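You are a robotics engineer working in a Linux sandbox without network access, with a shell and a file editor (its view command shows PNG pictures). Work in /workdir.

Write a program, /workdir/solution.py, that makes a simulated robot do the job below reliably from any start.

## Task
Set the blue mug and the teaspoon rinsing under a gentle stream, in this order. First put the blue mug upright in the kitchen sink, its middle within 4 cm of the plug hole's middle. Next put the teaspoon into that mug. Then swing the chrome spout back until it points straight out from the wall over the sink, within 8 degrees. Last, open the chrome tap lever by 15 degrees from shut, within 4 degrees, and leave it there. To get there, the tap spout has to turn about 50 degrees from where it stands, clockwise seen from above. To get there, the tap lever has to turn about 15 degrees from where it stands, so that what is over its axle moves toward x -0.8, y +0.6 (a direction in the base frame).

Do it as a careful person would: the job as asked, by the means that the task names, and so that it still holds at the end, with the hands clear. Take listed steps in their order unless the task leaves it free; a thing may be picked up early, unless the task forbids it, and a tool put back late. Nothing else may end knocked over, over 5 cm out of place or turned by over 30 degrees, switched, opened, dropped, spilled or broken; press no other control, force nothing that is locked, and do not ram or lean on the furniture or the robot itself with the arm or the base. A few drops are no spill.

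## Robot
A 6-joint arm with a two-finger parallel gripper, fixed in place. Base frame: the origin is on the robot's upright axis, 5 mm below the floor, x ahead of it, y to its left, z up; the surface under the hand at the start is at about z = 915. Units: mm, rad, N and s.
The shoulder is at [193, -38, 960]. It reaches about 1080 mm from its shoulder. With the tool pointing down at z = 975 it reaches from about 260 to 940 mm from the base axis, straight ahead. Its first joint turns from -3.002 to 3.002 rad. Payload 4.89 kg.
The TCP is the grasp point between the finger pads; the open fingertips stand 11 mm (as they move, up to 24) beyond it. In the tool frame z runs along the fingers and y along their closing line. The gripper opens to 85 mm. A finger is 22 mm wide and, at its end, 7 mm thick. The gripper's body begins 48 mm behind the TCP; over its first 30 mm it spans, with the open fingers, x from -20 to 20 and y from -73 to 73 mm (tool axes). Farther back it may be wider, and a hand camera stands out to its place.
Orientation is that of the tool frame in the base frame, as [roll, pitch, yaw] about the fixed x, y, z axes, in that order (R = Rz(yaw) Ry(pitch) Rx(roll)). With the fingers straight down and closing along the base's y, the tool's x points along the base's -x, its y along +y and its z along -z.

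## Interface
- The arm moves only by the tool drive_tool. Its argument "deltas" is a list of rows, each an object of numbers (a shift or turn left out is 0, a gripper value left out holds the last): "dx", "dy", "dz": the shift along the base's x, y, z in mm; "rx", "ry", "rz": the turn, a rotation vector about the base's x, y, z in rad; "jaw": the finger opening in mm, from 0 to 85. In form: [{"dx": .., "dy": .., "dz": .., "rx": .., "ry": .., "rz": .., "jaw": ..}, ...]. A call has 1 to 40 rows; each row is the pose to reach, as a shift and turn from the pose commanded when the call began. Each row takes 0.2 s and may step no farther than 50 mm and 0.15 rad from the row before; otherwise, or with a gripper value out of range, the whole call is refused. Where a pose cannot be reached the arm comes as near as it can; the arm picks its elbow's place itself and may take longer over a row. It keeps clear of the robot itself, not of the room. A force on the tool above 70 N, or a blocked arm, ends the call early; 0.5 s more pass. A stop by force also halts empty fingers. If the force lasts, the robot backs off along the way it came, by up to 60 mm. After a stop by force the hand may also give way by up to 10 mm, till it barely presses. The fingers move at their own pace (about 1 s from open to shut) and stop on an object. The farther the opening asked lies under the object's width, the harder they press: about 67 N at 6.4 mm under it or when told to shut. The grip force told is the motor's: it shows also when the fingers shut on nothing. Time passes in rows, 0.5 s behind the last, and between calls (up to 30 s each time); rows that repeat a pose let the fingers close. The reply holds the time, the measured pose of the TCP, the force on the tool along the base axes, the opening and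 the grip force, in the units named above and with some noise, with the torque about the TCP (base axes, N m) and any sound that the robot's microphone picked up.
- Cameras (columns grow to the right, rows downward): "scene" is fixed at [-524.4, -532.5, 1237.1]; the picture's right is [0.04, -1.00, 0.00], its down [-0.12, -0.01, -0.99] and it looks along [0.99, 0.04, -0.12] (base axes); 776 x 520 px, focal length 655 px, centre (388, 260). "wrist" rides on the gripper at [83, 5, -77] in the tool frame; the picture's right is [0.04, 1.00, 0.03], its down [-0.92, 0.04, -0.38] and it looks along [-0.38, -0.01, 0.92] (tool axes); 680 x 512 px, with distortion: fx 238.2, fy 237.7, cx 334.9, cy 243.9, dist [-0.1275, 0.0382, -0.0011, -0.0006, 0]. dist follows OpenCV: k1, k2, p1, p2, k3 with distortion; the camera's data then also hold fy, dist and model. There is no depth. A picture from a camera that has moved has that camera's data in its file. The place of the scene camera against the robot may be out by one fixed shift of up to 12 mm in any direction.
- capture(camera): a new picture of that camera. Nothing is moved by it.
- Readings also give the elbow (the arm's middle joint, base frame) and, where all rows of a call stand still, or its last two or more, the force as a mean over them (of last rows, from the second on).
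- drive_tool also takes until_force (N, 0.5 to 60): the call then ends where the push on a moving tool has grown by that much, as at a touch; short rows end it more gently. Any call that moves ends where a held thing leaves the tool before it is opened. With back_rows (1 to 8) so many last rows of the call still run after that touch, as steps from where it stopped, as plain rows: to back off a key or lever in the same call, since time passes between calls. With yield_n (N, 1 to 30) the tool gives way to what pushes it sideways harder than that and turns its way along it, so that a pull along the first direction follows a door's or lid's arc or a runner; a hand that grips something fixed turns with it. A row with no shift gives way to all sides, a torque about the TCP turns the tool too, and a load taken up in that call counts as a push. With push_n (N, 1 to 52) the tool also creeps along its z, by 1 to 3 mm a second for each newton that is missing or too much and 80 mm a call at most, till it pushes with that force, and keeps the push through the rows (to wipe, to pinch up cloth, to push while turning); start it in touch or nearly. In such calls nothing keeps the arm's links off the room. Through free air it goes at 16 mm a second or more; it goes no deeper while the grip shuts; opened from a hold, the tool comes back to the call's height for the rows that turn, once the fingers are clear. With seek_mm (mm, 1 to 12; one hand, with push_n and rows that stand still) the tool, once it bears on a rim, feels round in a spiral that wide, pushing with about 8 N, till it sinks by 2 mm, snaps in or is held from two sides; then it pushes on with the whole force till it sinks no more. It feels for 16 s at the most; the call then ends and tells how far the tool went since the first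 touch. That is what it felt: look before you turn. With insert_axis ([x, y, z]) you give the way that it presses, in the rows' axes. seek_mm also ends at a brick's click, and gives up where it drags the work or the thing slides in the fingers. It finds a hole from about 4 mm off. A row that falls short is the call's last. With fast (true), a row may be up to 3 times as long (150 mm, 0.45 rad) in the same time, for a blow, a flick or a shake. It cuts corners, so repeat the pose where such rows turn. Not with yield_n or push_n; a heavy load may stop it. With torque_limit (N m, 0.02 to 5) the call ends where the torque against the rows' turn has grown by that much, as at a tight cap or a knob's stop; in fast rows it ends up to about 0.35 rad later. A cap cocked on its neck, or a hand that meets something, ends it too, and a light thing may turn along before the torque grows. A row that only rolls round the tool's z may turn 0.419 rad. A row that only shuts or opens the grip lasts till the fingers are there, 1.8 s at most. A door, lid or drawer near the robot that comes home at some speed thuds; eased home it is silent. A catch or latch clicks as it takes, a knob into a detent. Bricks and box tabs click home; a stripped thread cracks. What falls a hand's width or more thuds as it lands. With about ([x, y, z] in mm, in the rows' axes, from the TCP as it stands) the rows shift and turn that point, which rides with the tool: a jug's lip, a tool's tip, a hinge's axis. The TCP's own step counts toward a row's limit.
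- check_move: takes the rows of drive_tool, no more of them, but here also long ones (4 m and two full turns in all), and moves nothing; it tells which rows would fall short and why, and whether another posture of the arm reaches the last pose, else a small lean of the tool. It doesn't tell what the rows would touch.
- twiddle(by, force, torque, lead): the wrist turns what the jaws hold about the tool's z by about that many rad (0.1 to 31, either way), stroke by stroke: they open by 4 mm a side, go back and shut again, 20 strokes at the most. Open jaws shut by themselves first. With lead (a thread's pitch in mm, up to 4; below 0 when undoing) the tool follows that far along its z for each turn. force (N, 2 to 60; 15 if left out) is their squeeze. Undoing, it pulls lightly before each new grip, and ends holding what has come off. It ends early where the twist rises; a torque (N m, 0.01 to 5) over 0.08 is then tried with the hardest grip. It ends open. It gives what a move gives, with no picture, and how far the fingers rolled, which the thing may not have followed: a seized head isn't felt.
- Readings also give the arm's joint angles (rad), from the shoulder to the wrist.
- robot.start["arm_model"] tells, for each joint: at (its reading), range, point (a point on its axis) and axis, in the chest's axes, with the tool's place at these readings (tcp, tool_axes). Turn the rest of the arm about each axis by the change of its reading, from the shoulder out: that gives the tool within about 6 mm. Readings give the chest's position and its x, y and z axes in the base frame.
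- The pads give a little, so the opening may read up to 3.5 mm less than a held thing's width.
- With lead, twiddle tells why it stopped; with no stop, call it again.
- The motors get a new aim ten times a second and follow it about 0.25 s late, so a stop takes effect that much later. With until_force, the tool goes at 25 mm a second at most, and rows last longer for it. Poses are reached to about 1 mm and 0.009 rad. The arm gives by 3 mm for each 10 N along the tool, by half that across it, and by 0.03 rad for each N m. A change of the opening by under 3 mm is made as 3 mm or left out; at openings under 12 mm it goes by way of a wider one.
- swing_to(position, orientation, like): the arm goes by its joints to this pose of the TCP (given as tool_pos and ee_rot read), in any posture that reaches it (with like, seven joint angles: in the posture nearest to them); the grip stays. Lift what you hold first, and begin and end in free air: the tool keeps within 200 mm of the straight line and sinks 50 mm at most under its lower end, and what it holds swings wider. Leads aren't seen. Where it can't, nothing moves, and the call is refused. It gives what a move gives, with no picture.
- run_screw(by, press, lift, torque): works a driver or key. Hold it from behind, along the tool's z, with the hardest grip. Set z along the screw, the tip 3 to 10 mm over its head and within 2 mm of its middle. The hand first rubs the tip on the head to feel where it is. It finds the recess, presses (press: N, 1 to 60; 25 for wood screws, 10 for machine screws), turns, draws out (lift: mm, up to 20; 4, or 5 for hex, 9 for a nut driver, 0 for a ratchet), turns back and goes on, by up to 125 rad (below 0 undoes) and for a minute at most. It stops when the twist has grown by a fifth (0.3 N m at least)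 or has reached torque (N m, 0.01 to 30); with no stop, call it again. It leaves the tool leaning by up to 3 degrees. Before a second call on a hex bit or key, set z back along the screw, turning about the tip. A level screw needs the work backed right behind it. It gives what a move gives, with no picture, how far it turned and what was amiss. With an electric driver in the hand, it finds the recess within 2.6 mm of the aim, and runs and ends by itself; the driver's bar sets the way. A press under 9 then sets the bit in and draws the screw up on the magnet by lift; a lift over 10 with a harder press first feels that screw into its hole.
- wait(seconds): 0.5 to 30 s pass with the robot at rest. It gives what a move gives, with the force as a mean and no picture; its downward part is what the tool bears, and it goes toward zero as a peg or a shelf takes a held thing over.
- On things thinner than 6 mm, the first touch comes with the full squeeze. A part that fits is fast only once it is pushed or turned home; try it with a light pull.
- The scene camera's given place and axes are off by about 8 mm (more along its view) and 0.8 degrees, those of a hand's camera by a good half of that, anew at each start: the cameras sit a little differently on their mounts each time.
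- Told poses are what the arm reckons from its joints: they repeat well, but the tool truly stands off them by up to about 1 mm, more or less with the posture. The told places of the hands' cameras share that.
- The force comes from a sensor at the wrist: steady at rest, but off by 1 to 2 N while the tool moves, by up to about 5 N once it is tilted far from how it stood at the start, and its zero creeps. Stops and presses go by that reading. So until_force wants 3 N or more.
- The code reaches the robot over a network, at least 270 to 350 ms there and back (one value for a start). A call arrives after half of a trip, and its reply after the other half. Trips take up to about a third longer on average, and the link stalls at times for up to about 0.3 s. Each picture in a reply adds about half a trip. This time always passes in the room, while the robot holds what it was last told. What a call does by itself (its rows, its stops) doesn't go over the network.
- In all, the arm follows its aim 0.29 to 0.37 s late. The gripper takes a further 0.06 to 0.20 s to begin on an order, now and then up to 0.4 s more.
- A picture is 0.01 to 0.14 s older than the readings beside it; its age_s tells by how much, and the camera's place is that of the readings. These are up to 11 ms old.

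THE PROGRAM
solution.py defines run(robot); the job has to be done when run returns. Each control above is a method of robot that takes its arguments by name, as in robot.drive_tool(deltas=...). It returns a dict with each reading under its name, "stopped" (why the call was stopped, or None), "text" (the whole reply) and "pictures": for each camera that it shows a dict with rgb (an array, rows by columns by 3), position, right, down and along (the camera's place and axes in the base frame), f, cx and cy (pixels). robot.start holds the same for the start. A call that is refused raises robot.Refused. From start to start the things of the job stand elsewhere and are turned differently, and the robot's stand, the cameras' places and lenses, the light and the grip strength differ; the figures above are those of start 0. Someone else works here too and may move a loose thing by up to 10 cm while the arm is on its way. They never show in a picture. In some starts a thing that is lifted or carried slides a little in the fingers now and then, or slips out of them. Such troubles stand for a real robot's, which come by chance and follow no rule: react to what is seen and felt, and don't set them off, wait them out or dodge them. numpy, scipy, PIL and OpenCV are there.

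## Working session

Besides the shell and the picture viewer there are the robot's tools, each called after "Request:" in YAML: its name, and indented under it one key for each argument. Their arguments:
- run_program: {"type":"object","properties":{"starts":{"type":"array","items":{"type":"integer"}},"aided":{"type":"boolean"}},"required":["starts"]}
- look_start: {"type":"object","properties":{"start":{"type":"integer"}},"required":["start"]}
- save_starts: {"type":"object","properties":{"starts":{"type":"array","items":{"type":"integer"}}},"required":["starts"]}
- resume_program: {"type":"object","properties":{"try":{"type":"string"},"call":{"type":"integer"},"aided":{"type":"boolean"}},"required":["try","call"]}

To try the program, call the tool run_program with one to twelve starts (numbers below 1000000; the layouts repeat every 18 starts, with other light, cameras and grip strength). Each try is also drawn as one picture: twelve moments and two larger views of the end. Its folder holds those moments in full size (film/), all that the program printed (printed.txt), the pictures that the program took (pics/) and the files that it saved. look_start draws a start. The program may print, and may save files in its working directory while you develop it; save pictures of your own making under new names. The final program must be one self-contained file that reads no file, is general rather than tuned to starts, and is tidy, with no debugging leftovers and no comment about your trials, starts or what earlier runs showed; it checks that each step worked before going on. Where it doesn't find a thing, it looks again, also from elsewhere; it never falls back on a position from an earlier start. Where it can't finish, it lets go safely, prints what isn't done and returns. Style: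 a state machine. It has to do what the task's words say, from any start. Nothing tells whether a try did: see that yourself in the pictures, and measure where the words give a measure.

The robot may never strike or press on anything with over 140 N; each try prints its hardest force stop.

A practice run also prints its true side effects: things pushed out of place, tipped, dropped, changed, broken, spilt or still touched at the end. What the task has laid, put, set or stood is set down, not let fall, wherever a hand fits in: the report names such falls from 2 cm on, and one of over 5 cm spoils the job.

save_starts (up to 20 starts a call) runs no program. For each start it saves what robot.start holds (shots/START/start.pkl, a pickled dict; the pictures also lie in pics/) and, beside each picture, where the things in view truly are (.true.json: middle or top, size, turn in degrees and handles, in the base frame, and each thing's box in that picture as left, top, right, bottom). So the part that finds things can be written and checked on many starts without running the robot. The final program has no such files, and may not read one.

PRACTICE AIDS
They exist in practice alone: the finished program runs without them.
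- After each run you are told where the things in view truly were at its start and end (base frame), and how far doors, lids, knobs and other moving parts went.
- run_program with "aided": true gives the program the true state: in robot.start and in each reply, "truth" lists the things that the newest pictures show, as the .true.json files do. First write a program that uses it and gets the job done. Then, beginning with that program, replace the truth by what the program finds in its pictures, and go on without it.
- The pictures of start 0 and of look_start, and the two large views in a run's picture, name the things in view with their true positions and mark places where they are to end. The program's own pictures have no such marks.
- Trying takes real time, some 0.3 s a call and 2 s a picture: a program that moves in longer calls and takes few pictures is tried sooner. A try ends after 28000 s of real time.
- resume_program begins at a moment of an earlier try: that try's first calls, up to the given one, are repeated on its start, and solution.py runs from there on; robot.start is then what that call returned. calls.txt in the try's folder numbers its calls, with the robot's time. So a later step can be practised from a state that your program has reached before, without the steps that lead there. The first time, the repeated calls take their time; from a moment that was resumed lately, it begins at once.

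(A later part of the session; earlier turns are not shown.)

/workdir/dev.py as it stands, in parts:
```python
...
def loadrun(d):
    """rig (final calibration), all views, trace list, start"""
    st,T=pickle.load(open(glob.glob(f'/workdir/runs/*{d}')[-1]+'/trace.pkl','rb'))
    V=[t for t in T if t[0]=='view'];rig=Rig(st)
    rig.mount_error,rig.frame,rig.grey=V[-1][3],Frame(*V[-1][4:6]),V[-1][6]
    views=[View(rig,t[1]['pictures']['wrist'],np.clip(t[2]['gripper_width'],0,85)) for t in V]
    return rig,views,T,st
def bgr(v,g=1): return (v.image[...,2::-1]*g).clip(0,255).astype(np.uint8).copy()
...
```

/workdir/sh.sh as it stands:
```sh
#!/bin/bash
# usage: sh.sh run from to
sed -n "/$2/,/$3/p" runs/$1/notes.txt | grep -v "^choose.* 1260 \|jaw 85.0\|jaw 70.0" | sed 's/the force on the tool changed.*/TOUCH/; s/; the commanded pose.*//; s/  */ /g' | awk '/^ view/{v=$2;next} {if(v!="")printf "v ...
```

```bash
cd /workdir && cat src/e_things.py; cat dev.py
```

```text
@dataclass
class Mug:
    foot: np.ndarray
    radius: float = 39.0
    height: float = 95.0
    handle: float = 0.0
    score: float = 0.0

    def balls(self):
        """Balls (x, y, z, radius) that fill the mug and its handle."""
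        spots = np.r_[(self.radius - 16) * heading(np.radians(np.arange(0, 360, 45))),
                      [(self.radius + 21) * heading(self.handle)]]
        centres = (self.foot + spots[:, None] + np.outer(np.linspace(16, self.height - 15, 4), UP)).reshape(-1, 3)
        return np.c_[centres, np.full(len(centres), 19.0)]


def blueness(view, points):
    """0 to 1 at each point, and whether it is in sight."""
    rgb, seen = view.colour(points)
    red, green, blue = np.moveaxis(np.log(rgb / view.rig.grey + 6), -1, 0)
    return np.clip(np.minimum((blue - red - 0.12) / 0.5, (blue - green - 0.04) / 0.22), 0, 1), seen


def mug_score(views, feet, radius, height, margin):
    """How well an upright mug at each foot point explains where blue begins and ends in the views."""
    total = np.zeros((4, len(feet)))
    count = np.zeros_like(total)
    near = np.linspace(-1.2, 1.2, 13)
    levels = np.linspace(0.12, 0.9, 7) * height
    for view in views:
        to_eye = view.camera()[0] - feet
        bearing, away = np.arctan2(to_eye[:, 1:2], to_eye[:, :1]), np.hypot(to_eye[:, :1], to_eye[:, 1:2])
        flank = np.arccos(np.minimum(radius / away, 1)) + 0 * levels
        wall_shows = np.clip((away - radius) / to_eye[:, 2:] * 8 - 0.6, 0, 1)
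        borders = [(near, (radius - 1 + margin, height), (radius - 1 - margin, height)),
                   (near, (radius - margin, 5), (radius + margin, 5)),
                   (flank, (radius - margin, levels), (radius + margin, levels)),
                   (-flank, (radius - margin, levels), (radius + margin, levels))]
        for k, (angles, *sides) in enumerate(borders):
            (inside, seen), (outside, also) = (
                blueness(view, feet[:, None] + r * heading(bearing + angles) + np.multiply.outer(z, UP))
                for r, z in sides)
            weight = seen * also * wall_shows
            total[k] += (weight * (inside - outside)).mean(1)
            count[k] += weight.mean(1)
    return np.array([0.4, 0.2, 0.2, 0.2]) @ (total / np.maximum(count, 0.4 * len(views)))


def fit_mug(views, mug, reach, free_size=False):
    """The mug as the views show it within reach of where it is expected."""
    feet = level_grid(-reach, reach + 1, -reach, reach + 1, 3.0).reshape(-1, 3) + mug.foot
    foot = feet[mug_score(views, feet, mug.radius, mug.height, 4.0).argmax()]

    def changed(by):
        size = np.array([mug.radius, mug.height]) * (1 + 0.1 * np.tanh(by[2:] / 6) if free_size else 1)
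        return replace(mug, foot=foot + np.r_[by[:2], 0], radius=size[0], height=size[1])

    def misfit(by, margin=2.0):
        trial = changed(by)
        return -mug_score(views, trial.foot[None], trial.radius, trial.height, margin)[0]

    best = descend(misfit, np.zeros(4 if free_size else 2), 2.0)
    mug = replace(changed(best), score=-misfit(best, 4.0))
    angles = np.radians(np.arange(0, 360, 4.0))
    loop = np.array([(10, 80), (18, 79), (26, 73), (32, 62), (33, 50), (29, 38)])
    points = mug.foot + heading(angles)[:, None] * (mug.radius + loop[:, :1]) + loop[:, 1:] * UP
    blue = sum(np.where(seen, value, 0.3).mean(1) for value, seen in (blueness(view, points) for view in views))
    return replace(mug, handle=angles[blue.argmax()])


def search_mug(views, feet):
    """The best mug with its foot near one of these points."""
    scores = np.concatenate([mug_score(views, part, Mug.radius, Mug.height, 6.0)
                             for part in np.array_split(feet, len(feet) // 4000 + 1)])
    DEBUG and DBG.append((feet, scores))  #DBG
    return fit_mug(views, Mug(feet[scores.argmax()]), 9, free_size=True)


@dataclass
class Spoon:
    """Its middle on the surface it lies on, and the direction from handle to bowl."""
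    middle: np.ndarray
    yaw: float
    score: float = 0.0

    def balls(self):
        along = np.arange(-66, 61, 14.0)
        return np.c_[self.middle + np.outer(along, heading(self.yaw)) + 7 * UP, np.where(along > 25, 15.0, 8.0)]

    def tip(self):
        return self.middle + 68 * heading(self.yaw) + 8 * UP


def handle_half_width(along):
    return np.interp(along, [-70, -55, 15, 25], [4.5, 5.5, 2.5, 3.0])


def spoon_outside(along, across):
    """About how far points (spoon axes) lie outside the outline of the handle and of the bowl."""
    handle = np.maximum(np.abs(across) - handle_half_width(along), np.abs(along + 23) - 47)
    bowl = (np.hypot((along - 47) / 23, across / 14.5) - 1) * 17
    return handle, bowl


def spoon_evidence(views, plane, step):
    """The edge field and how odd the shade is for its surroundings, as means over the views."""
    total, count = np.zeros(plane.shape[:2] + (3,)), np.full(plane.shape[:2], 0.05)
    for view in views:
        shade, seen = view.shade(plane)
        seen = ndimage.minimum_filter(seen, 5)
        if view.heights is not None:
            seen &= ~(height_seen(view, plane) > plane[..., 2] + 30)
        if seen.sum() < 500:
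            continue
        slope = np.hypot(*np.gradient(blur(shade, 1.2 / step)))
        field = edge_field(view, plane, 1.2 / step, 3.0 * np.median(slope[seen]) + 0.002 * step)
        coarse = np.uint8(np.clip(shade * 100 - 420, 0, 255))
        odd = np.abs(blur(coarse, 1.0 / step) - cv2.medianBlur(coarse, int(26 / step) | 1))
        odd = odd ** 2 / (odd ** 2 + (4 * np.median(odd[seen]) + 2) ** 2) - 0.08
        to_eye = view.camera()[0] - plane
        weight = seen * (to_eye[..., 2] / np.linalg.norm(to_eye, axis=-1)) ** 3
        total += np.dstack([field, odd]) * weight[..., None]
        count += weight
    evidence = np.float32(total / count[..., None])
    # The sink's rim and the counter's edge run through the whole plane, which a spoon doesn't.
    for axis in (0, 1):
        evidence -= np.median(evidence, axis, keepdims=True)
    return evidence


def search_spoons(views, bounds, level, taken_up):
    """Likely spoons, best first, with their middles within bounds (x0, x1, y0, y1) on this level.

    The bowl may reach under another thing, but the handle has to lie where the level isn't taken up."""
    step, half = 2.0, 44
    plane = level_grid(*(np.array(bounds) + np.array([-1, 1, -1, 1]) * half * step), step, level + 7)
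    evidence, free = spoon_evidence(views, plane, step), np.float32(~taken_up(plane))
    odd = evidence[..., 2] * (0.5 + 0.5 * free)
    offsets = np.mgrid[-half:half + 1, -half:half + 1] * step
    yaws, scores = np.radians(np.arange(0, 360, 3.0)), []

    def mean_over(image, mask):
        return cv2.matchTemplate(image, np.float32(mask / mask.sum()), cv2.TM_CCORR)

    for yaw in yaws:
        along, across = np.tensordot(about_z(yaw)[:2, :2].T, offsets, 1)
        handle, bowl = spoon_outside(along, across)
        around = np.abs(np.minimum(handle, bowl) - 10) < 5
        streaky = free * (evidence @ np.float32([*-0.5 * heading(2 * yaw)[:2], 0.6]))
        parts = []
        for image, outside, pieces in ((streaky, handle, [np.abs(along - mid) < 16 for mid in (-56, -24, 8)]),
                                       (odd, bowl, [across > 4, across < -4])):
            background = mean_over(image, around & (outside < 15))
            parts += [mean_over(image, piece * np.clip((2 - outside) / step, 0, 1)) - background for piece in pieces]
        scores.append(np.prod(np.clip(parts, 0.01, 0.5), 0) ** (1 / len(parts)))
    scores, middles = np.array(scores), plane[half:-half, half:-half] - 7 * UP
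    spoons = []
    for _ in range(3):
        k, i, j = np.unravel_index(scores.argmax(), scores.shape)
        spoons.append(Spoon(middles[i, j], yaws[k], float(scores[k, i, j])))
        scores[:, np.linalg.norm(middles - middles[i, j], axis=-1) < 60] = 0
    return spoons


def border_score(view, points, outward, weak):
    """For each point of an outline: 1 if the shade changes across it and not outside it, and whether it is seen."""
    pixel = np.linalg.norm(points - view.camera()[0], axis=-1, keepdims=True) / view.rig.focal[0]
    (inner, outer, beyond), seen = view.shade(points + np.multiply.outer([-1.4, 1.4, 4.2], outward * pixel))
    seen = seen.all(0)
    return (np.tanh(np.abs(inner - outer) / weak) - np.tanh(np.abs(outer - beyond) / weak)) * seen, seen


def spoon_top(along):
    """Height of the spoon's upper edge over what it lies on."""
    return np.interp(along, [-70, -20, 10, 25, 70], [3.0, 8.0, 13.0, 11.0, 10.0])


def spoon_score(views, spoon):
    """How well the spoon's outline shows in the views."""
    along, round_bowl = np.linspace(-66, 20, 30), np.linspace(0.1, 2.7, 16)
    half = np.c_[np.r_[-70, -70, along, 47 + 23 * np.cos(round_bowl)],
                 np.r_[0.8, 2.4, handle_half_width(along), 14.5 * np.sin(round_bowl)]]
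    normals = np.r_[np.pi, np.pi, 0 * along + np.pi / 2, np.arctan2(23 * np.sin(round_bowl), 14.5 * np.cos(round_bowl))]
    half = np.c_[half, spoon_top(half[:, 0]) - 0.5]
    points = spoon.middle + np.r_[half, half * [1, -1, 1]] @ about_z(spoon.yaw).T
    outward = heading(np.r_[normals, -normals] + spoon.yaw)
    score, seen = np.mean([border_score(view, points, outward, 0.25) for view in views], (0, 2))
    return score / max(seen, 0.6)


def fit_spoon(views, spoon):
    """The spoon as close views show it within a centimetre of where it is expected."""
    def changed(by):
        return Spoon(spoon.middle + about_z(spoon.yaw) @ np.r_[by[:2], 0], spoon.yaw + by[2] / 60)

    def misfit(by):
        return -spoon_score(views, changed(by))

    rough = optimize.brute(misfit, [slice(-6, 7, 3), slice(-7.5, 8, 1.5), slice(-8, 9, 2)], finish=None)
    best = descend(misfit, rough, 1.0)
    return replace(changed(best), score=-misfit(best))


def sideways(view, lines):
    """Unit vectors across lines (..., point, 3), square to the line of sight."""
    side = np.cross(np.gradient(lines, axis=-2), lines - view.camera()[0])
    return side / np.linalg.norm(side, axis=-1, keepdims=True)


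def rod_score(views, lines, radius):
    """How well a rod along each line stands out from what lies on both its sides."""
    offsets = radius * np.array([[-1.5, -1.1], [-0.55, -0.3], [0.3, 0.55], [1.1, 1.5]])
    scores = []
    for view in views:
        shade, seen = view.shade(lines + np.multiply.outer(offsets, sideways(view, lines)))
        left, left_core, right_core, right = shade.mean(1)
        contrast = np.sqrt(np.maximum((left - left_core) * (right - right_core), 0))
        scores.append((np.tanh(2 * contrast) * seen.all((0, 1))).mean(-1))
    return np.mean(scores, 0)


def bottom_contrast(views, mug):
    """How uneven the mug's bottom looks: it is evenly dark unless something stands on it."""
    disc = level_grid(-26, 27, -26, 27, 2.0, 8.0).reshape(-1, 3)
    disc = disc[np.hypot(disc[:, 0], disc[:, 1]) < 26]
    contrasts = [0.0]
    for view in views:
        to_eye = view.camera()[0] - mug.foot - disc
        at_rim = disc + to_eye * (mug.height - 8) / to_eye[:, 2:]
        shade, seen = view.shade(mug.foot + disc)
        seen &= np.hypot(at_rim[:, 0], at_rim[:, 1]) < mug.radius - 9
        if seen.mean() > 0.2:
            contrasts.append(np.ptp(np.percentile(shade[seen], [10, 90])))
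    return max(contrasts)


@dataclass
class Tap:
    """The spout's angle counts from straight out, the lever's from shut."""
    foot: tuple = (235.0, 0.0, 0.0)
    axle: tuple = (235.0, -59.5, 52.5)
    spout: float = 0.0
    lever: float = 0.0
    score: float = 0.0

    def riser_line(self):
        return self.foot + np.outer(np.arange(95, 250, 6), UP)

    def spout_line(self):
        bend, drop = np.linspace(0, np.pi, 100), np.arange(251, 203, -3)
        out, up = np.r_[95 - 95 * np.cos(bend), 190 + 0 * drop], np.r_[254 + 95 * np.sin(bend), drop]
        return self.foot - np.outer(out, heading(self.spout)) + np.outer(up, UP)

    def spout_grip(self):
        return self.foot - 190 * heading(self.spout) + 240 * UP

    def lever_line(self, out=np.arange(26, 103, 3.0)):
        return self.axle + np.multiply.outer(out, [-np.sin(self.lever), -0.05, np.cos(self.lever)])


def tube_score(views, line, radius):
    """How much more streaked a chrome tube along this line is than what lies beside it."""
    offsets = np.linspace(-2, 2, 21) * radius
    weights = np.repeat([-0.1, 0.1, 0.1, -0.1], 5)
    scores = []
    for view in views:
        shade, seen = view.shade(line + np.multiply.outer(offsets, sideways(view, line)))
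        streaks = np.abs(np.diff(ndimage.uniform_filter1d(shade, 5, 1), axis=0))
        scores.append(weights @ np.tanh(streaks / 0.06) * seen.all(0))
    return np.mean(scores)


def fit_spout(views, tap):
    """The tap with its foot and the spout's angle as the views show them."""
    def changed(by):
        return replace(tap, foot=Tap.foot + by[:3], spout=by[3] / 190)

    def misfit(by):
        trial = changed(by)
        return 1e-3 * by[:3] @ by[:3] - tube_score(views, np.r_[trial.riser_line(), trial.spout_line()], 11.5)

    best = descend(misfit, min((np.r_[0, 0, 0, arc] for arc in np.arange(-300, 300, 3.0)), key=misfit), 2.0)
    return replace(changed(best), score=-misfit(best))


def fit_lever(views, tap):
    """The tap with the lever's axle and angle as the views show them."""
    def changed(by):
        return replace(tap, axle=Tap.axle + np.r_[by[:2], 0], lever=by[2] / 60)

    def misfit(by):
        # The rod's back mirrors the tiles, so its dark core lies a little in front of its axis.
        return 0.01 * by[:2] @ by[:2] - rod_score(views, changed(by).lever_line()[:-1] - [2, 0, 0], 5.0)

    trials = grid(np.arange(-3, 4, 3), np.arange(-4, 5, 2), np.arange(-4, 47, 2)).reshape(-1, 3)
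    best = descend(misfit, min(trials, key=misfit), 1.0)
    return replace(changed(best), score=-misfit(best))
import itertools,glob,time
from common import *
DBG=[];DEBUG=True; COUNTER_GUESS=912
for f in sorted(glob.glob('/workdir/src/*.py')): exec(compile(open(f).read(),f,'exec'))
np.set_printoptions(precision=2,suppress=True,linewidth=160)
S4=[1,3,4,7,9,10,13,14,17]
def load4(i,cal=True):
    import os
    o,R,st,log=pickle.load(open(f'runs/004_start{i}/log.pkl','rb'))
    rig=Rig(st); rig.frame=Frame([o[0],o[1],912],np.arctan2(R[1,0],R[0,0]))
    f=f'v/cal{i}.pkl'
    if cal and os.path.exists(f): rig.mount_error,oo,yy=pickle.load(open(f,'rb')); rig.frame=Frame(oo,yy)
    views=[View(rig,c['pictures']['wrist'],85) for r,c in log]
    return rig,views,o
cm=lambda h:cv2.applyColorMap((np.nan_to_num(h,nan=-40)*.72+30).clip(0,255).astype(np.uint8),cv2.COLORMAP_TURBO)
def load4s(i):
    rig,views,o=load4(i);H,hs=pickle.load(open(f'v/st{i}.pkl','rb'))
    for v,h in zip(views[2:],hs): v.heights=h
    return rig,views[2:],H
BLUE={1:(260,551,-45),3:(374,411,132),14:(621,133,14)}
note=print
def trace(*a): pass
def loadrun(d):
    """rig (final calibration), all views, trace list, start"""
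    st,T=pickle.load(open(glob.glob(f'/workdir/runs/*{d}')[-1]+'/trace.pkl','rb'))
    V=[t for t in T if t[0]=='view'];rig=Rig(st)
    rig.mount_error,rig.frame,rig.grey=V[-1][3],Frame(*V[-1][4:6]),V[-1][6]
    views=[View(rig,t[1]['pictures']['wrist'],np.clip(t[2]['gripper_width'],0,85)) for t in V]
    return rig,views,T,st
def bgr(v,g=1): return (v.image[...,2::-1]*g).clip(0,255).astype(np.uint8).copy()
def events(run,prefix):
    """(line, view numbers before it, state) for notes lines that start with prefix"""
    vs=[];out=[];state=None
    for l in open(glob.glob(f'/workdir/runs/*{run}')[-1]+'/notes.txt'):
        if l.startswith('  view'): vs.append(int(l.split()[1]))
        if l.startswith('STATE'): state=l.split()[1]
        if l.startswith(prefix): out.append((l.strip(),list(vs),state))
    return out
import re
def nums(l): return [float(x) for x in re.findall(r'-?\d+\.?\d*',l)]
def crop(v,p,h,S):
    c=v.pixels(np.array([p],float))[0].astype(int)+200
    return cv2.resize(cv2.copyMakeBorder(bgr(v),200,200,200,200,0)[c[1]-h:c[1]+h,c[0]-h:c[0]+h],None,fx=S,fy=S,interpolation=cv2.INTER_CUBIC)
```

Request:
run_program:
  starts: [185,196,184,180]

```text
start 185: the program ran to its end; ended at 450 s after 279 calls; force stops 0; side effects: none; picture: runs/010_start185/film.png
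truly, at the start (base frame, mm): mug middle [574.0, 207.0, 949.0], turned -96.0 degrees; sink bowl inside top [640.0, -277.0, 731.0], turned -94.0 degrees; teaspoon middle [445.0, 152.0, 908.0], turned 131.0 degrees; tap spout middle [820.0, -349.0, 1173.0], turned to 50.0 degrees (shut 0.0, open 60.0); tap lever middle [870.0, -352.0, 973.0], turned to 0.0 degrees (shut 0.0, open 40.0)
truly, at the end (base frame, mm): mug middle [664.0, -296.0, 779.0], turned -109.0 degrees; sink bowl inside top [640.0, -277.0, 731.0], turned -94.0 degrees; teaspoon middle [683.0, -262.0, 801.0], turned -125.0 degrees; tap spout middle [796.0, -288.0, 1173.0], turned to 0.2 degrees (shut 0.0, open 60.0); tap lever middle [865.0, -352.0, 972.0], turned to 13.9 degrees (shut 0.0, open 40.0)
truly, parts that move: tap spout turns from 0 (shut) to 60 (open) degrees: 50 at the start, 0.2 to 51 on the way, 0.2 at the end; tap lever turns from 0 (shut) to 40 (open) degrees: 0 at the start, 0 to 13.9 on the way, 13.9 at the end; kettle switch turns from 0 (shut) to 14 (open) degrees: 0 at the start, 0 to 0 on the way, 0 at the end; kettle lid turns from 0 (shut) to 82 (open) degrees: -0 at the start, -0 to -0 on the way, -0 at the end; toaster browning dial turns from 0 (shut) to 250 (open) degrees: 100 at the start, 100 to 100 on the way, 100 at the end; toaster lever slides from 0 (shut) to 76 (open) mm: -0 at the start, -0 to -0 on the way, -0 at the end; toaster cancel button slides from 0 (shut) to 2 (open) mm: -0 at the start, -0 to -0 on the way, -0 at the end
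place_spoon: practice drop
Done.

start 196: the program ran to its end; ended at 367 s after 216 calls; force stops 0; side effects: none; picture: runs/010_start196/film.png
truly, at the start (base frame, mm): mug middle [631.0, 273.0, 962.0], turned -87.0 degrees; sink bowl inside top [662.0, -203.0, 744.0], turned -87.0 degrees; teaspoon middle [463.0, 106.0, 921.0], turned 147.0 degrees; tap spout middle [850.0, -251.0, 1187.0], turned to 50.0 degrees (shut 0.0, open 60.0); tap lever middle [900.0, -248.0, 986.0], turned to 0.0 degrees (shut 0.0, open 40.0)
truly, at the end (base frame, mm): mug middle [689.0, -218.0, 792.0], turned -99.0 degrees; sink bowl inside top [662.0, -203.0, 744.0], turned -87.0 degrees; teaspoon middle [693.0, -120.0, 752.0], turned 179.0 degrees; tap spout middle [850.0, -251.0, 1187.0], turned to 50.0 degrees (shut 0.0, open 60.0); tap lever middle [900.0, -248.0, 986.0], turned to 0.0 degrees (shut 0.0, open 40.0)
truly, parts that move: tap spout turns from 0 (shut) to 60 (open) degrees: 50 at the start, 50 to 50 on the way, 50 at the end; tap lever turns from 0 (shut) to 40 (open) degrees: 0 at the start, 0 to 0 on the way, 0 at the end; kettle switch turns from 0 (shut) to 14 (open) degrees: -0 at the start, -0 to -0 on the way, -0 at the end; kettle lid turns from 0 (shut) to 82 (open) degrees: -0 at the start, -0 to -0 on the way, -0 at the end; toaster browning dial turns from 0 (shut) to 250 (open) degrees: 100 at the start, 100 to 100 on the way, 100 at the end; toaster lever slides from 0 (shut) to 76 (open) mm: -0 at the start, -0 to -0 on the way, -0 at the end; toaster cancel button slides from 0 (shut) to 2 (open) mm: -0 at the start, -0 to -0 on the way, -0 at the end
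place_spoon: practice drop
Not done: the teaspoon into the mug; the spout straight out; the lever open.

start 184: the program ran to its end; ended at 246 s after 184 calls; force stops 0; side effects: none; picture: runs/010_start184/film.png
truly, at the start (base frame, mm): mug middle [585.0, 184.0, 967.0], turned -96.0 degrees; sink bowl inside top [588.0, -286.0, 749.0], turned -96.0 degrees; teaspoon middle [722.0, 84.0, 926.0], turned 7.0 degrees; tap spout middle [765.0, -366.0, 1191.0], turned to 50.0 degrees (shut 0.0, open 60.0); tap lever middle [815.0, -372.0, 991.0], turned to 0.0 degrees (shut 0.0, open 40.0)
truly, at the end (base frame, mm): mug middle [589.0, -361.0, 797.0], turned -123.0 degrees; sink bowl inside top [588.0, -286.0, 749.0], turned -96.0 degrees; teaspoon middle [722.0, 84.0, 926.0], turned 7.0 degrees; tap spout middle [765.0, -366.0, 1191.0], turned to 50.0 degrees (shut 0.0, open 60.0); tap lever middle [815.0, -372.0, 991.0], turned to 0.0 degrees (shut 0.0, open 40.0); noodle cup middle [443.0, 83.0, 967.0], turned -56.0 degrees
truly, parts that move: tap spout turns from 0 (shut) to 60 (open) degrees: 50 at the start, 50 to 50 on the way, 50 at the end; tap lever turns from 0 (shut) to 40 (open) degrees: 0 at the start, 0 to 0 on the way, 0 at the end; kettle lid turns from 0 (shut) to 82 (open) degrees: -0 at the start, -0 to -0 on the way, -0 at the end; kettle switch turns from 0 (shut) to 14 (open) degrees: 0 at the start, 0 to 0 on the way, 0 at the end; toaster browning dial turns from 0 (shut) to 250 (open) degrees: 100 at the start, 100 to 100 on the way, 100 at the end; toaster lever slides from 0 (shut) to 76 (open) mm: -0 at the start, -0 to -0 on the way, -0 at the end; toaster cancel button slides from 0 (shut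) to 2 (open) mm: -0 at the start, -0 to -0 on the way, -0 at the end
pick_mug: the mug is no longer there
pick_mug: the mug is no longer there
pick_mug: the mug is no longer there
pick_mug: the mug is no longer there
pick_mug: the mug is no longer there
Not done: the blue mug into the sink; the teaspoon into the mug; the spout straight out; the lever open.

start 180: the program ran to its end; ended at 239 s after 184 calls; force stops 0; side effects: none; picture: runs/010_start180/film.png
truly, at the start (base frame, mm): mug middle [688.0, -16.0, 962.0], turned 26.0 degrees; sink bowl inside top [336.0, -547.0, 745.0], turned -131.0 degrees; teaspoon middle [472.0, -181.0, 922.0], turned 24.0 degrees; tap spout middle [438.0, -713.0, 1187.0], turned to 50.0 degrees (shut 0.0, open 60.0); tap lever middle [476.0, -745.0, 987.0], turned to 0.0 degrees (shut 0.0, open 40.0); cereal bowl middle [-144.0, -757.0, 949.0], turned -157.0 degrees
truly, at the end (base frame, mm): mug middle [420.0, -526.0, 792.0], turned -4.0 degrees; sink bowl inside top [336.0, -547.0, 745.0], turned -131.0 degrees; teaspoon middle [472.0, -181.0, 922.0], turned 24.0 degrees; tap spout middle [438.0, -713.0, 1187.0], turned to 50.0 degrees (shut 0.0, open 60.0); tap lever middle [476.0, -745.0, 987.0], turned to 0.0 degrees (shut 0.0, open 40.0); energy drink can middle [391.0, -94.0, 976.0], turned 138.0 degrees
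truly, parts that move: tap spout turns from 0 (shut) to 60 (open) degrees: 50 at the start, 50 to 50 on the way, 50 at the end; tap lever turns from 0 (shut) to 40 (open) degrees: 0 at the start, 0 to 0 on the way, 0 at the end; kettle lid turns from 0 (shut) to 82 (open) degrees: -0 at the start, -0 to -0 on the way, -0 at the end; kettle switch turns from 0 (shut) to 14 (open) degrees: 0 at the start, 0 to 0 on the way, 0 at the end; toaster browning dial turns from 0 (shut) to 250 (open) degrees: 100 at the start, 100 to 100 on the way, 100 at the end; toaster cancel button slides from 0 (shut) to 2 (open) mm: -0 at the start, -0 to -0 on the way, -0 at the end; toaster lever slides from 0 (shut) to 76 (open) mm: -0 at the start, -0 to -0 on the way, -0 at the end
pick_mug: the mug is no longer there
pick_mug: the mug is no longer there
pick_mug: the mug is no longer there
pick_mug: the mug is no longer there
pick_mug: the mug is no longer there
Not done: the blue mug into the sink; the teaspoon into the mug; the spout straight out; the lever open.
```

```bash
cd /workdir; ./sh.sh 010_start184 "STATE PLACE_MUG" "XXXX" | head -40; echo; ./sh.sh 010_start180 "STATE PLACE_MUG" "XXXX" | head -30
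```

```text
STATE PLACE_MUG
choose 21 24 86.182 60.33 [-19.67 -69.21 -45.07 -0. -0. 1.87]
 mv t 108.6 24 [-18.99 -69.03 135.23 -0. -0.01 1.87] jaw 0.0 6.0 37.0 [-0.1, 0.2, -2.8] 
 mv t 111.5 10 [-20.14 -68.66 -45.47 -0. -0. 1.86] jaw 0.0 6.0 37.2 [-0.2, 0.3, -2.9] 
 mv t 115.5 20 [-19.43 -69.59 -80.17 0. -0.01 1.87] jaw 0.0 6.0 37.1 [-0.2, 0.0, -0.9] stopped in row 15: TOUCH
mug down [ 0.24 -0.37 -35.1 0. -0.01 0. ]
 mv t 116.6 1 [-19.31 -69.77 -80.07 -0. -0.01 1.87] jaw 0.0 6.0 37.1 [-1.2, 0.1, 3.2] 
 mv t 119.0 3 [-19.43 -69.59 -80.07 -0. -0.01 1.87] jaw 36.0 35.9 0.0 [-0.5, -0.4, 0.7] 
STATE CHECK_MUG
v22 Mug(foot=[ 14.67 -59.13 -170. ] radius=38.85 height=94.04 handle=1.61 score=0.55)
STATE PICK_MUG
choose 96 114 66.541 49.897 [-16.1 -78.34 -79.74 0. 0. 2.13]
 mv t 135.5 3 [-16.43 -79.01 -4.87 0. -0.01 2.13] jaw 36.0 36.4 0.0 [-0.1, -0.1, 0.4] 
v23 Mug(foot=[ 15.41 -56.25 -170. ] radius=39.24 height=96.26 handle=4.19 score=0.27)
pick_mug: the mug is no longer there
v24  mv t 140.7 3 [-16.54 -78.11 -41.37 -0. 0. 2.13] jaw 60.0 60.3 0.1 [-0.1, -0.2, 0.2] 
STATE CHECK_MUG
v26 Mug(foot=[ 14.95 -58.97 -170. ] radius=39.24 height=94.37 handle=1.61 score=0.55)
STATE PICK_MUG
choose 96 114 66.541 58.677 [ 45.89 -39.23 -79.74 0. 0. 2.13]
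 mv t 157.5 3 [ 45.2 -39. -4.97 0.01 -0. 2.13] jaw 36.0 35.9 0.1 [-0.6, -0.1, 0.2] 
v27 Mug(foot=[ 14.63 -58.18 -170. ] radius=39.24 height=96.26 handle=4.26 score=0.3)
pick_mug: the mug is no longer there
v28  mv t 162.7 3 [ 46.81 -39.01 -42.27 -0.01 0. 2.13] jaw 59.9 60.1 0.0 [-0.2, -0.1, 0.9] 
STATE CHECK_MUG
v30 Mug(foot=[ 14.57 -58.84 -170. ] radius=38.83 height=94.1 handle=1.61 score=0.55)
STATE PICK_MUG
choose 93 114 66.541 50.333 [-16.06 -78.76 -79.74 0. 0. 2.15]
 mv t 179.5 3 [-16.23 -78.18 -5.37 0. -0. 2.14] jaw 36.0 36.4 0.0 [-0.4, 0.1, 0.5] 
v31 Mug(foot=[ 14.9 -56.3 -170. ] radius=39.24 height=96.26 handle=4.19 score=0.27)
pick_mug: the mug is no longer there
v32  mv t 184.6 3 [-15.62 -79.11 -41.77 -0. 0. 2.14] jaw 60.0 60.3 0.1 [0.2, 0.3, 0.8] 
STATE CHECK_MUG
v34 Mug(foot=[ 14.93 -59.07 -170. ] radius=39.03 height=94.46 handle=1.61 score=0.57)
STATE PICK_MUG
choose 96 114 66.541 49.804 [-16.02 -78.43 -79.74 0. 0. 2.13]
 mv t 201.2 3 [-16.17 -77.77 -4.67 0. -0. 2.13] jaw 36.0 36.4 0.1 [-0.3, 0.6, 0.5] 
v35 Mug(foot=[ 15.17 -56.18 -170. ] radius=39.24 height=96.26 handle=4.19 score=0.27)
pick_mug: the mug is no longer there
v36  mv t 206.4 3 [-16.03 -78.15 -41.97 0. -0. 2.14] jaw 60.0 60.3 0.0 [0.2, -0.1, 0.7] 

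STATE PLACE_MUG
choose 23 24 108.611 91.214 [ 7.26 37.99 -47.25 0.01 -0. 2.23]
 mv t 108.2 25 [ 8.16 37.13 132.65 0.01 -0. 2.23] jaw 0.0 6.5 94.9 [0.6, 0.6, -1.2] 
 mv t 111.0 9 [ 6.96 39. -47.55 0. -0.01 2.23] jaw 0.0 6.5 94.9 [0.5, -0.4, -1.3] 
 mv t 115.0 20 [ 7.25 37.27 -82.35 0.01 -0.01 2.23] jaw 0.0 6.5 95.6 [0.8, 0.4, -0.8] stopped in row 16: TOUCH
mug down [ -0.01 -0.72 -35.1 0. -0. 0. ]
 mv t 116.2 1 [ 7.13 37.57 -82.65 0.01 -0.01 2.23] jaw 0.0 6.5 95.0 [0.5, 0.4, 2.5] 
 mv t 118.3 3 [ 6.85 37.59 -84.65 0.01 -0. 2.23] jaw 36.0 36.0 0.3 [0.8, -0.2, 0.3] 
STATE CHECK_MUG
v22 Mug(foot=[ 34.75 60.27 -170. ] radius=38.21 height=93.3 handle=0.7 score=0.59)
STATE PICK_MUG
choose 111 114 63.442 63.442 [ 7.38 37.48 -82.84 0. 0. 2.27]
 mv t 134.1 3 [ 7.16 37.07 -8.45 -0. 0. 2.27] jaw 36.0 36.5 0.7 [0.4, 0.7, 0.5] 
v23 Mug(foot=[ 35.22 59.76 -170. ] radius=37.97 height=93.16 handle=0.7 score=0.25)
pick_mug: the mug is no longer there
v24  mv t 139.0 3 [ 7.23 36.99 -44.55 -0. 0. 2.27] jaw 60.0 60.5 0.0 [0.6, 0.5, 0.8] 
STATE CHECK_MUG
v26 Mug(foot=[ 38.5 64.28 -170. ] radius=39.86 height=87.55 handle=0.63 score=0.59)
STATE PICK_MUG
choose 111 114 63.442 63.442 [ 7.54 37.69 -82.84 0. 0. 2.27]
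 mv t 154.9 3 [ 7.03 37.22 -7.95 -0. 0. 2.27] jaw 36.0 36.5 0.0 [0.5, 0.5, -0.1] 
v27 Mug(foot=[ 35.16 60.03 -170. ] radius=37.97 height=93.16 handle=0.7 score=0.24)
pick_mug: the mug is no longer there
v28  mv t 159.7 3 [ 8.03 37.28 -45.35 -0. 0. 2.27] jaw 60.0 60.5 0.1 [0.9, 0.2, 0.0] 
STATE CHECK_MUG
v30 Mug(foot=[ 38.29 64.07 -170. ] radius=39.92 height=87.69 handle=0.63 score=0.56)
STATE PICK_MUG
choose 108 114 63.442 63.442 [ 6.03 39.46 -82.84 0. 0. 2.2 ]
 mv t 175.3 3 [ 5.94 39.57 -8.55 0. 0. 2.2 ] jaw 36.0 36.5 0.0 [1.1, 0.7, 0.5] 
v31 Mug(foot=[ 35.12 59.89 -170. ] radius=37.97 height=93.16 handle=0.7 score=0.24)
```

```bash
cd /workdir && ./sh.sh 010_start196 "practice drop" "XXXX" | head -90
```

```text
place_spoon: practice drop
v40  mv t 201.4 3 [-15.49 109.84 70.24 0.36 0.49 -0.61] jaw 48.8 48.9 0.1 [1.1, -0.1, 1.0] 
STATE CHECK_SPOON
v42 Mug(foot=[ 29.54 0.63 -170. ] radius=38.42 height=92.86 handle=4.47 score=0.46)
v43 bottom 0.305
STATE FIND_SPOON
v45 close Spoon(middle=[ 44.51 61.84 -170. ] yaw=3.04 score=0.49) Spoon(middle=[ 47.27 60.67 -170. ] yaw=3.07 score=0.33)
STATE PICK_SPOON
choose 0 40 0.307
STATE DRAG_SPOON
drag [-12.16 68.94 0. ] 23.0
choose 20 432 15.879 15.879 [ 66.51 133.12 -88.48 -0.17 0.2 0.7 ]
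 mv t 225.8 3 [ 13.74 130.74 -32.36 0.17 -0.25 0.6 ] jaw 0.0 0.0 22.2 [-0.3, -0.8, 0.6] 
 mv t 233.7 35 [ 69.58 55.41 -136.46 -0.17 0.2 0.69] jaw 0.0 0.0 21.9 [0.9, 0.2, -0.1] stopped in row 24: TOUCH
press [ 0.82 -0.45 0.32 -0. -0. -0. ]
 mv t 237.9 16 [ 57.18 124.56 -138.76 -0.17 0.2 0.69] jaw 0.0 0.0 22.2 [0.5, -0.2, -1.8] 
STATE FIND_SPOON
v47 close Spoon(middle=[ 45.12 65.6 -170. ] yaw=3.04 score=0.5) Spoon(middle=[ 49.5 65.95 -170. ] yaw=3.01 score=0.37)
STATE PICK_SPOON
choose 0 40 -1.004
STATE DRAG_SPOON
drag [-12.16 68.94 0. ] 21.346
choose 24 432 19.621 19.621 [ 68.58 136.93 -88.48 -0.17 0.2 0.7 ]
 mv t 255.6 3 [ 78.16 114.04 -36.26 0.17 -0.25 0.08] jaw 0.0 0.0 24.9 [-0.7, -0.3, 1.5] 
 mv t 264.3 35 [ 70.39 59.48 -136.86 -0.17 0.2 0.7 ] jaw 0.0 0.0 23.7 [0.8, -0.2, -0.4] stopped in row 24: TOUCH
press [-0.43 -0.2 -0.08 -0.01 -0. -0. ]
 mv t 268.5 16 [ 58.19 128.51 -138.76 -0.17 0.2 0.7 ] jaw 0.0 0.0 25.4 [0.6, -0.4, -1.5] 
STATE FIND_SPOON
v49 close Spoon(middle=[ 43.34 66.88 -170. ] yaw=3.04 score=0.5) Spoon(middle=[ 48.35 66.73 -170. ] yaw=3.01 score=0.38)
STATE PICK_SPOON
choose 0 40 -0.163
STATE DRAG_SPOON
drag [-12.16 68.94 0. ] 20.286
choose 25 432 18.758 18.758 [ 67.45 137.86 -88.48 -0.17 0.2 0.7 ]
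 mv t 286.2 3 [ 80.37 119.94 -36.46 0.17 -0.25 0.08] jaw 0.0 0.0 27.2 [-0.2, 0.4, 1.0] 
 mv t 295.2 35 [ 69.83 60.21 -137.06 -0.17 0.2 0.69] jaw 0.0 0.0 24.1 [1.2, 0.1, -0.3] stopped in row 25: TOUCH
press [ 0.13 -0.4 -0.28 -0.01 0. -0. ]
 mv t 299.3 16 [ 57.24 129.56 -139.16 -0.17 0.21 0.69] jaw 0.0 0.0 26.9 [0.7, 0.1, -1.0] 
STATE FIND_SPOON
v51 close Spoon(middle=[ 42.19 67.67 -170. ] yaw=3.04 score=0.5) Spoon(middle=[ 48.32 67.52 -170. ] yaw=3.01 score=0.36)
STATE PICK_SPOON
choose 0 40 -0.04
STATE DRAG_SPOON
drag [-12.16 68.94 0. ] 19.784
choose 24 432 18.129 18.129 [ 67.4 138.49 -88.48 -0.17 0.2 0.7 ]
 mv t 317.3 3 [ 79.1 120.5 -36.56 0.18 -0.25 0.08] jaw 0.0 0.0 26.5 [-0.6, -0.5, 1.6] 
 mv t 326.2 35 [ 69.56 60.72 -136.96 -0.17 0.2 0.7 ] jaw 0.0 0.0 24.3 [1.2, -0.1, 0.0] stopped in row 24: TOUCH
press [-0.09 -0.52 -0.18 0. -0. -0. ]
 mv t 330.4 16 [ 57.74 129.53 -138.76 -0.17 0.2 0.7 ] jaw 0.0 0.0 27.2 [0.7, 0.0, -1.3] 
STATE FIND_SPOON
v53 close Spoon(middle=[ 44.16 68.45 -170. ] yaw=3.04 score=0.5) Spoon(middle=[ 47.66 68.8 -170. ] yaw=3.02 score=0.36)
STATE PICK_SPOON
choose 0 40 0.444
STATE DRAG_SPOON
drag [-35. 60.62 0. ] 19.087
choose 29 432 20.047 20.047 [ 43.94 131.76 -88.48 -0.17 0.2 0.7 ]
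 mv t 347.9 3 [ 79.54 121.38 -36.26 0.17 -0.25 0.08] jaw 0.0 0.0 27.6 [-0.9, -0.2, 1.5] 
 mv t 356.9 35 [ 69.52 61.93 -136.96 -0.17 0.2 0.7 ] jaw 0.0 0.0 23.8 [0.5, 0.4, 0.1] stopped in row 25: TOUCH
press [ 0.49 -0.89 -0.18 -0. 0. -0. ]
 mv t 361.0 16 [ 34.24 122.45 -139.26 -0.17 0.2 0.7 ] jaw 0.0 0.0 27.6 [1.2, 0.0, -1.3] 
Not done: the teaspoon into the mug; the spout straight out; the lever open.
```

```bash
cd /workdir && cat > /tmp/a.py <<'E'
from dev import *
ims=[]
for r,n in (('010_start184',23),('010_start180',23),('010_start196',45),('010_start196',44)):
    rig,views,T,st=loadrun(r); ims.append(bgr(views[n]))
cv2.imwrite('v/a.png',np.vstack([np.hstack(ims[:2]),np.hstack(ims[2:])]))
E
PYTHONPATH=. python3 /tmp/a.py; for r in runs/009* runs/010*; do echo $r $(awk '/STATE PICK_MUG/{f=1} f&&/^Mug/{print $NF; f=0}' $r/notes.txt); done
```

```text
runs/009_start181 score=0.48)
runs/009_start182 score=0.72)
runs/009_start185 score=0.58)
runs/009_start186 score=0.62)
runs/009_start188 score=0.68)
runs/009_start189 score=0.78)
runs/009_start191 score=0.66)
runs/009_start193 score=0.45)
runs/009_start194 score=0.65)
runs/009_start195 score=0.02) score=0.68)
runs/009_start196 score=0.45)
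runs/009_start197 score=0.53)
runs/010_start180 score=0.45) score=0.25) score=0.24) score=0.24) score=0.24) score=0.23)
runs/010_start184 score=0.5) score=0.27) score=0.3) score=0.27) score=0.27) score=0.26)
runs/010_start185 score=0.59)
runs/010_start196 score=0.48)Traceback (most recent call last):
  File "/tmp/a.py", line 1, in <module>
    from dev import *
  File "/workdir/dev.py", line 2, in <module>
    from common import *
  File "/workdir/common.py", line 13, in <module>
    import cv2
ModuleNotFoundError: No module named 'cv2'
```

View /workdir/v/a.png

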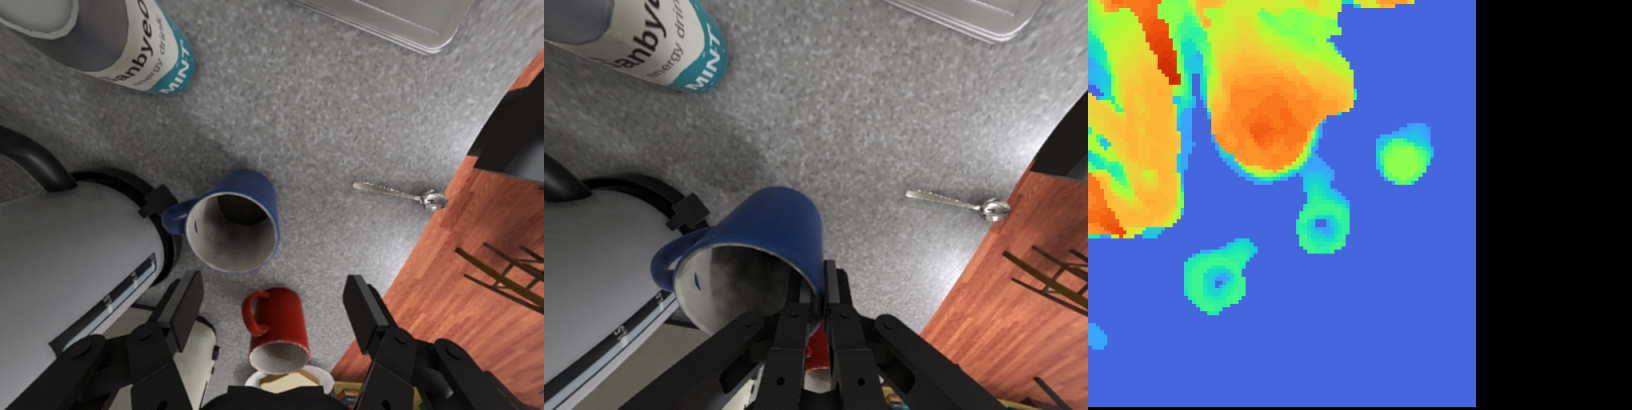

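```bash
cd /workdir && python3 - < /tmp/a.py && ls -la v/a.png
```

```text
-rw-r--r-- 1 agent agent 1646140 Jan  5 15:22 v/a.png
```

View /workdir/v/a.png

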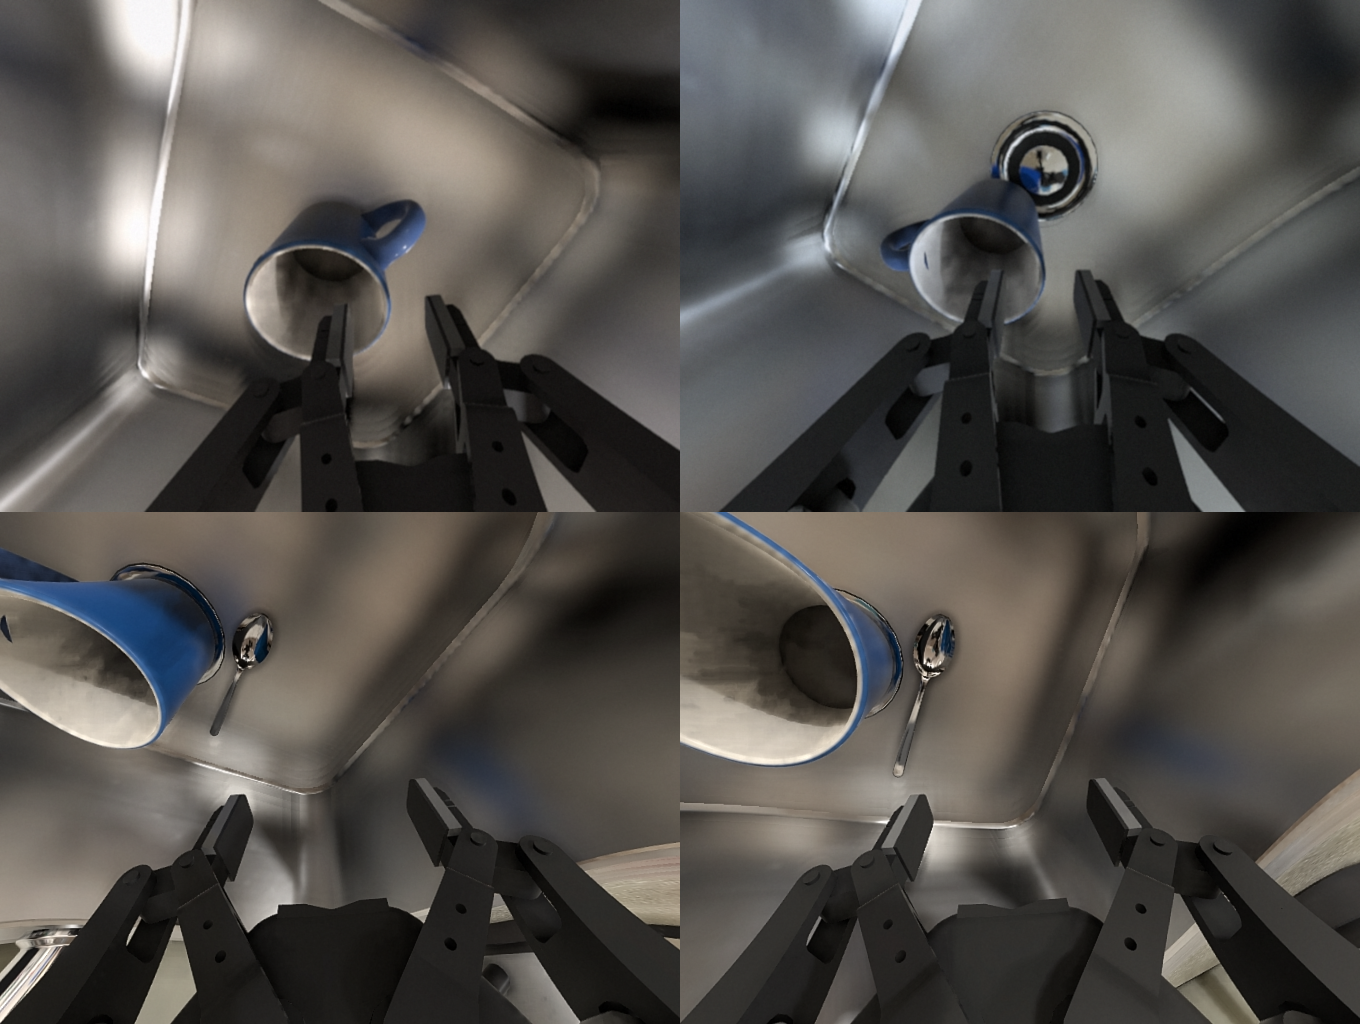

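```bash
cd /workdir && sed -n 1,75p src/b_view.py; grep -n capture runs/010_start196/calls.txt | sed -n 44,50p | cut -c1-150; grep "^Tap" runs/010_start196/notes.txt
```

```text
class Frame:
    """Where the sink frame lies in the base frame."""

    def __init__(self, origin, yaw):
        self.origin, self.yaw, self.axes = np.array(origin, float), yaw, about_z(yaw)

    def local(self, point):
        return (np.asarray(point, float) - self.origin) @ self.axes

    def moved(self, shift, turn=0.0):
        return Frame(self.origin + self.axes @ shift, self.yaw + turn)


class Rig:
    """What all wrist pictures share: the lens, the error of its mount and the sink frame."""

    def __init__(self, reading):
        picture = reading["pictures"]["wrist"]
        self.frame = Frame([0, 0, COUNTER_GUESS], 0.0)
        self.mount_error = np.zeros(6)
        self.grey = np.ones(3, np.float32)
        self.focal = np.array([picture["f"], picture.get("fy", picture["f"])], np.float32)
        self.centre = np.array([picture["cx"], picture["cy"]], np.float32) - 0.5
        self.dist = [float(k) for k in picture.get("dist", np.zeros(5))]
        self.size = picture["rgb"].shape[:2]
        tool = Rotation.from_euler("xyz", reading["ee_rot"]).as_matrix()
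        self.eye = (picture["position"] - np.array(reading["tool_pos"])) @ tool
        self.eye_axes = np.array([picture[k] for k in ("right", "down", "along")]) @ tool
        self.rays = self.half_size_rays()

    def half_size_rays(self):
        """Unit rays (camera axes) of the picture at half its size."""
        pixels = grid(np.arange(0.5, self.size[0] - 1, 2), np.arange(0.5, self.size[1] - 1, 2))[..., ::-1]
        flat = cv2.undistortPointsIter(((pixels - self.centre) / self.focal).reshape(-1, 1, 2), np.eye(3),
                                       np.array(self.dist), None, None, (cv2.TERM_CRITERIA_COUNT, 40, 0))
        rays = np.c_[flat[:, 0], np.ones(len(flat))].reshape(pixels.shape[:2] + (3,))
        return (rays / np.linalg.norm(rays, axis=-1, keepdims=True)).astype(np.float32)

    def unhidden(self, jaw):
        """Mask of the pixels that look past the gripper."""
        balls = gripper_balls(jaw)
        to_ball = (balls[:, :3] - self.eye) @ self.eye_axes.T - self.mount_error[:3]
        miss = (to_ball ** 2).sum(1) - np.maximum(self.rays @ to_ball.T, 0) ** 2
        free = (miss > (balls[:, 3] + 5) ** 2).all(-1)
        return cv2.resize(free.astype(np.float32), self.size[::-1], interpolation=cv2.INTER_NEAREST)


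class View:
    """A wrist picture that can be read at points of the sink frame."""

    def __init__(self, rig, picture, jaw):
        self.rig = rig
        self.heights = None
        self.told_place = np.array(picture["position"], float)
        self.told_axes = np.array([picture[k] for k in ("right", "down", "along")], float)
        self.image = np.dstack([picture["rgb"].astype(np.float32), rig.unhidden(jaw)])

    def camera(self, mount_error=None):
        """The camera's place and its axes (as rows)."""
        error = self.rig.mount_error if mount_error is None else mount_error
        axes = Rotation.from_rotvec(error[3:]).as_matrix() @ self.told_axes
        return self.rig.frame.local(self.told_place + error[:3] @ self.told_axes), axes @ self.rig.frame.axes

    def pixels(self, points):
        place, axes = self.camera()
        seen = (np.reshape(points, (-1, 3)).astype(np.float32) - np.float32(place)) @ np.float32(axes.T)
        depth = np.maximum(seen[:, 2], 1.0)
        x, y = seen[:, 0] / depth, seen[:, 1] / depth
        k1, k2, p1, p2, k3 = self.rig.dist
        r2 = np.minimum(x * x + y * y, 4.0)
        radial = 1 + r2 * (k1 + r2 * (k2 + r2 * k3))
        bent = np.stack([x * radial + 2 * p1 * x * y + p2 * (r2 + 2 * x * x),
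                         y * radial + 2 * p2 * x * y + p1 * (r2 + 2 * y * y)], -1)
147:147 212.2 s capture
150:150 215.3 s capture
153:153 219.3 s capture
156:156 222.0 s capture
166:166 247.1 s capture
169:169 251.8 s capture
179:179 277.6 s capture
Tap(foot=[234.64  -0.56   1.04] axle=[235.  -59.5  52.5] spout=0.85 lever=0.0 score=0.49) 48.768
```

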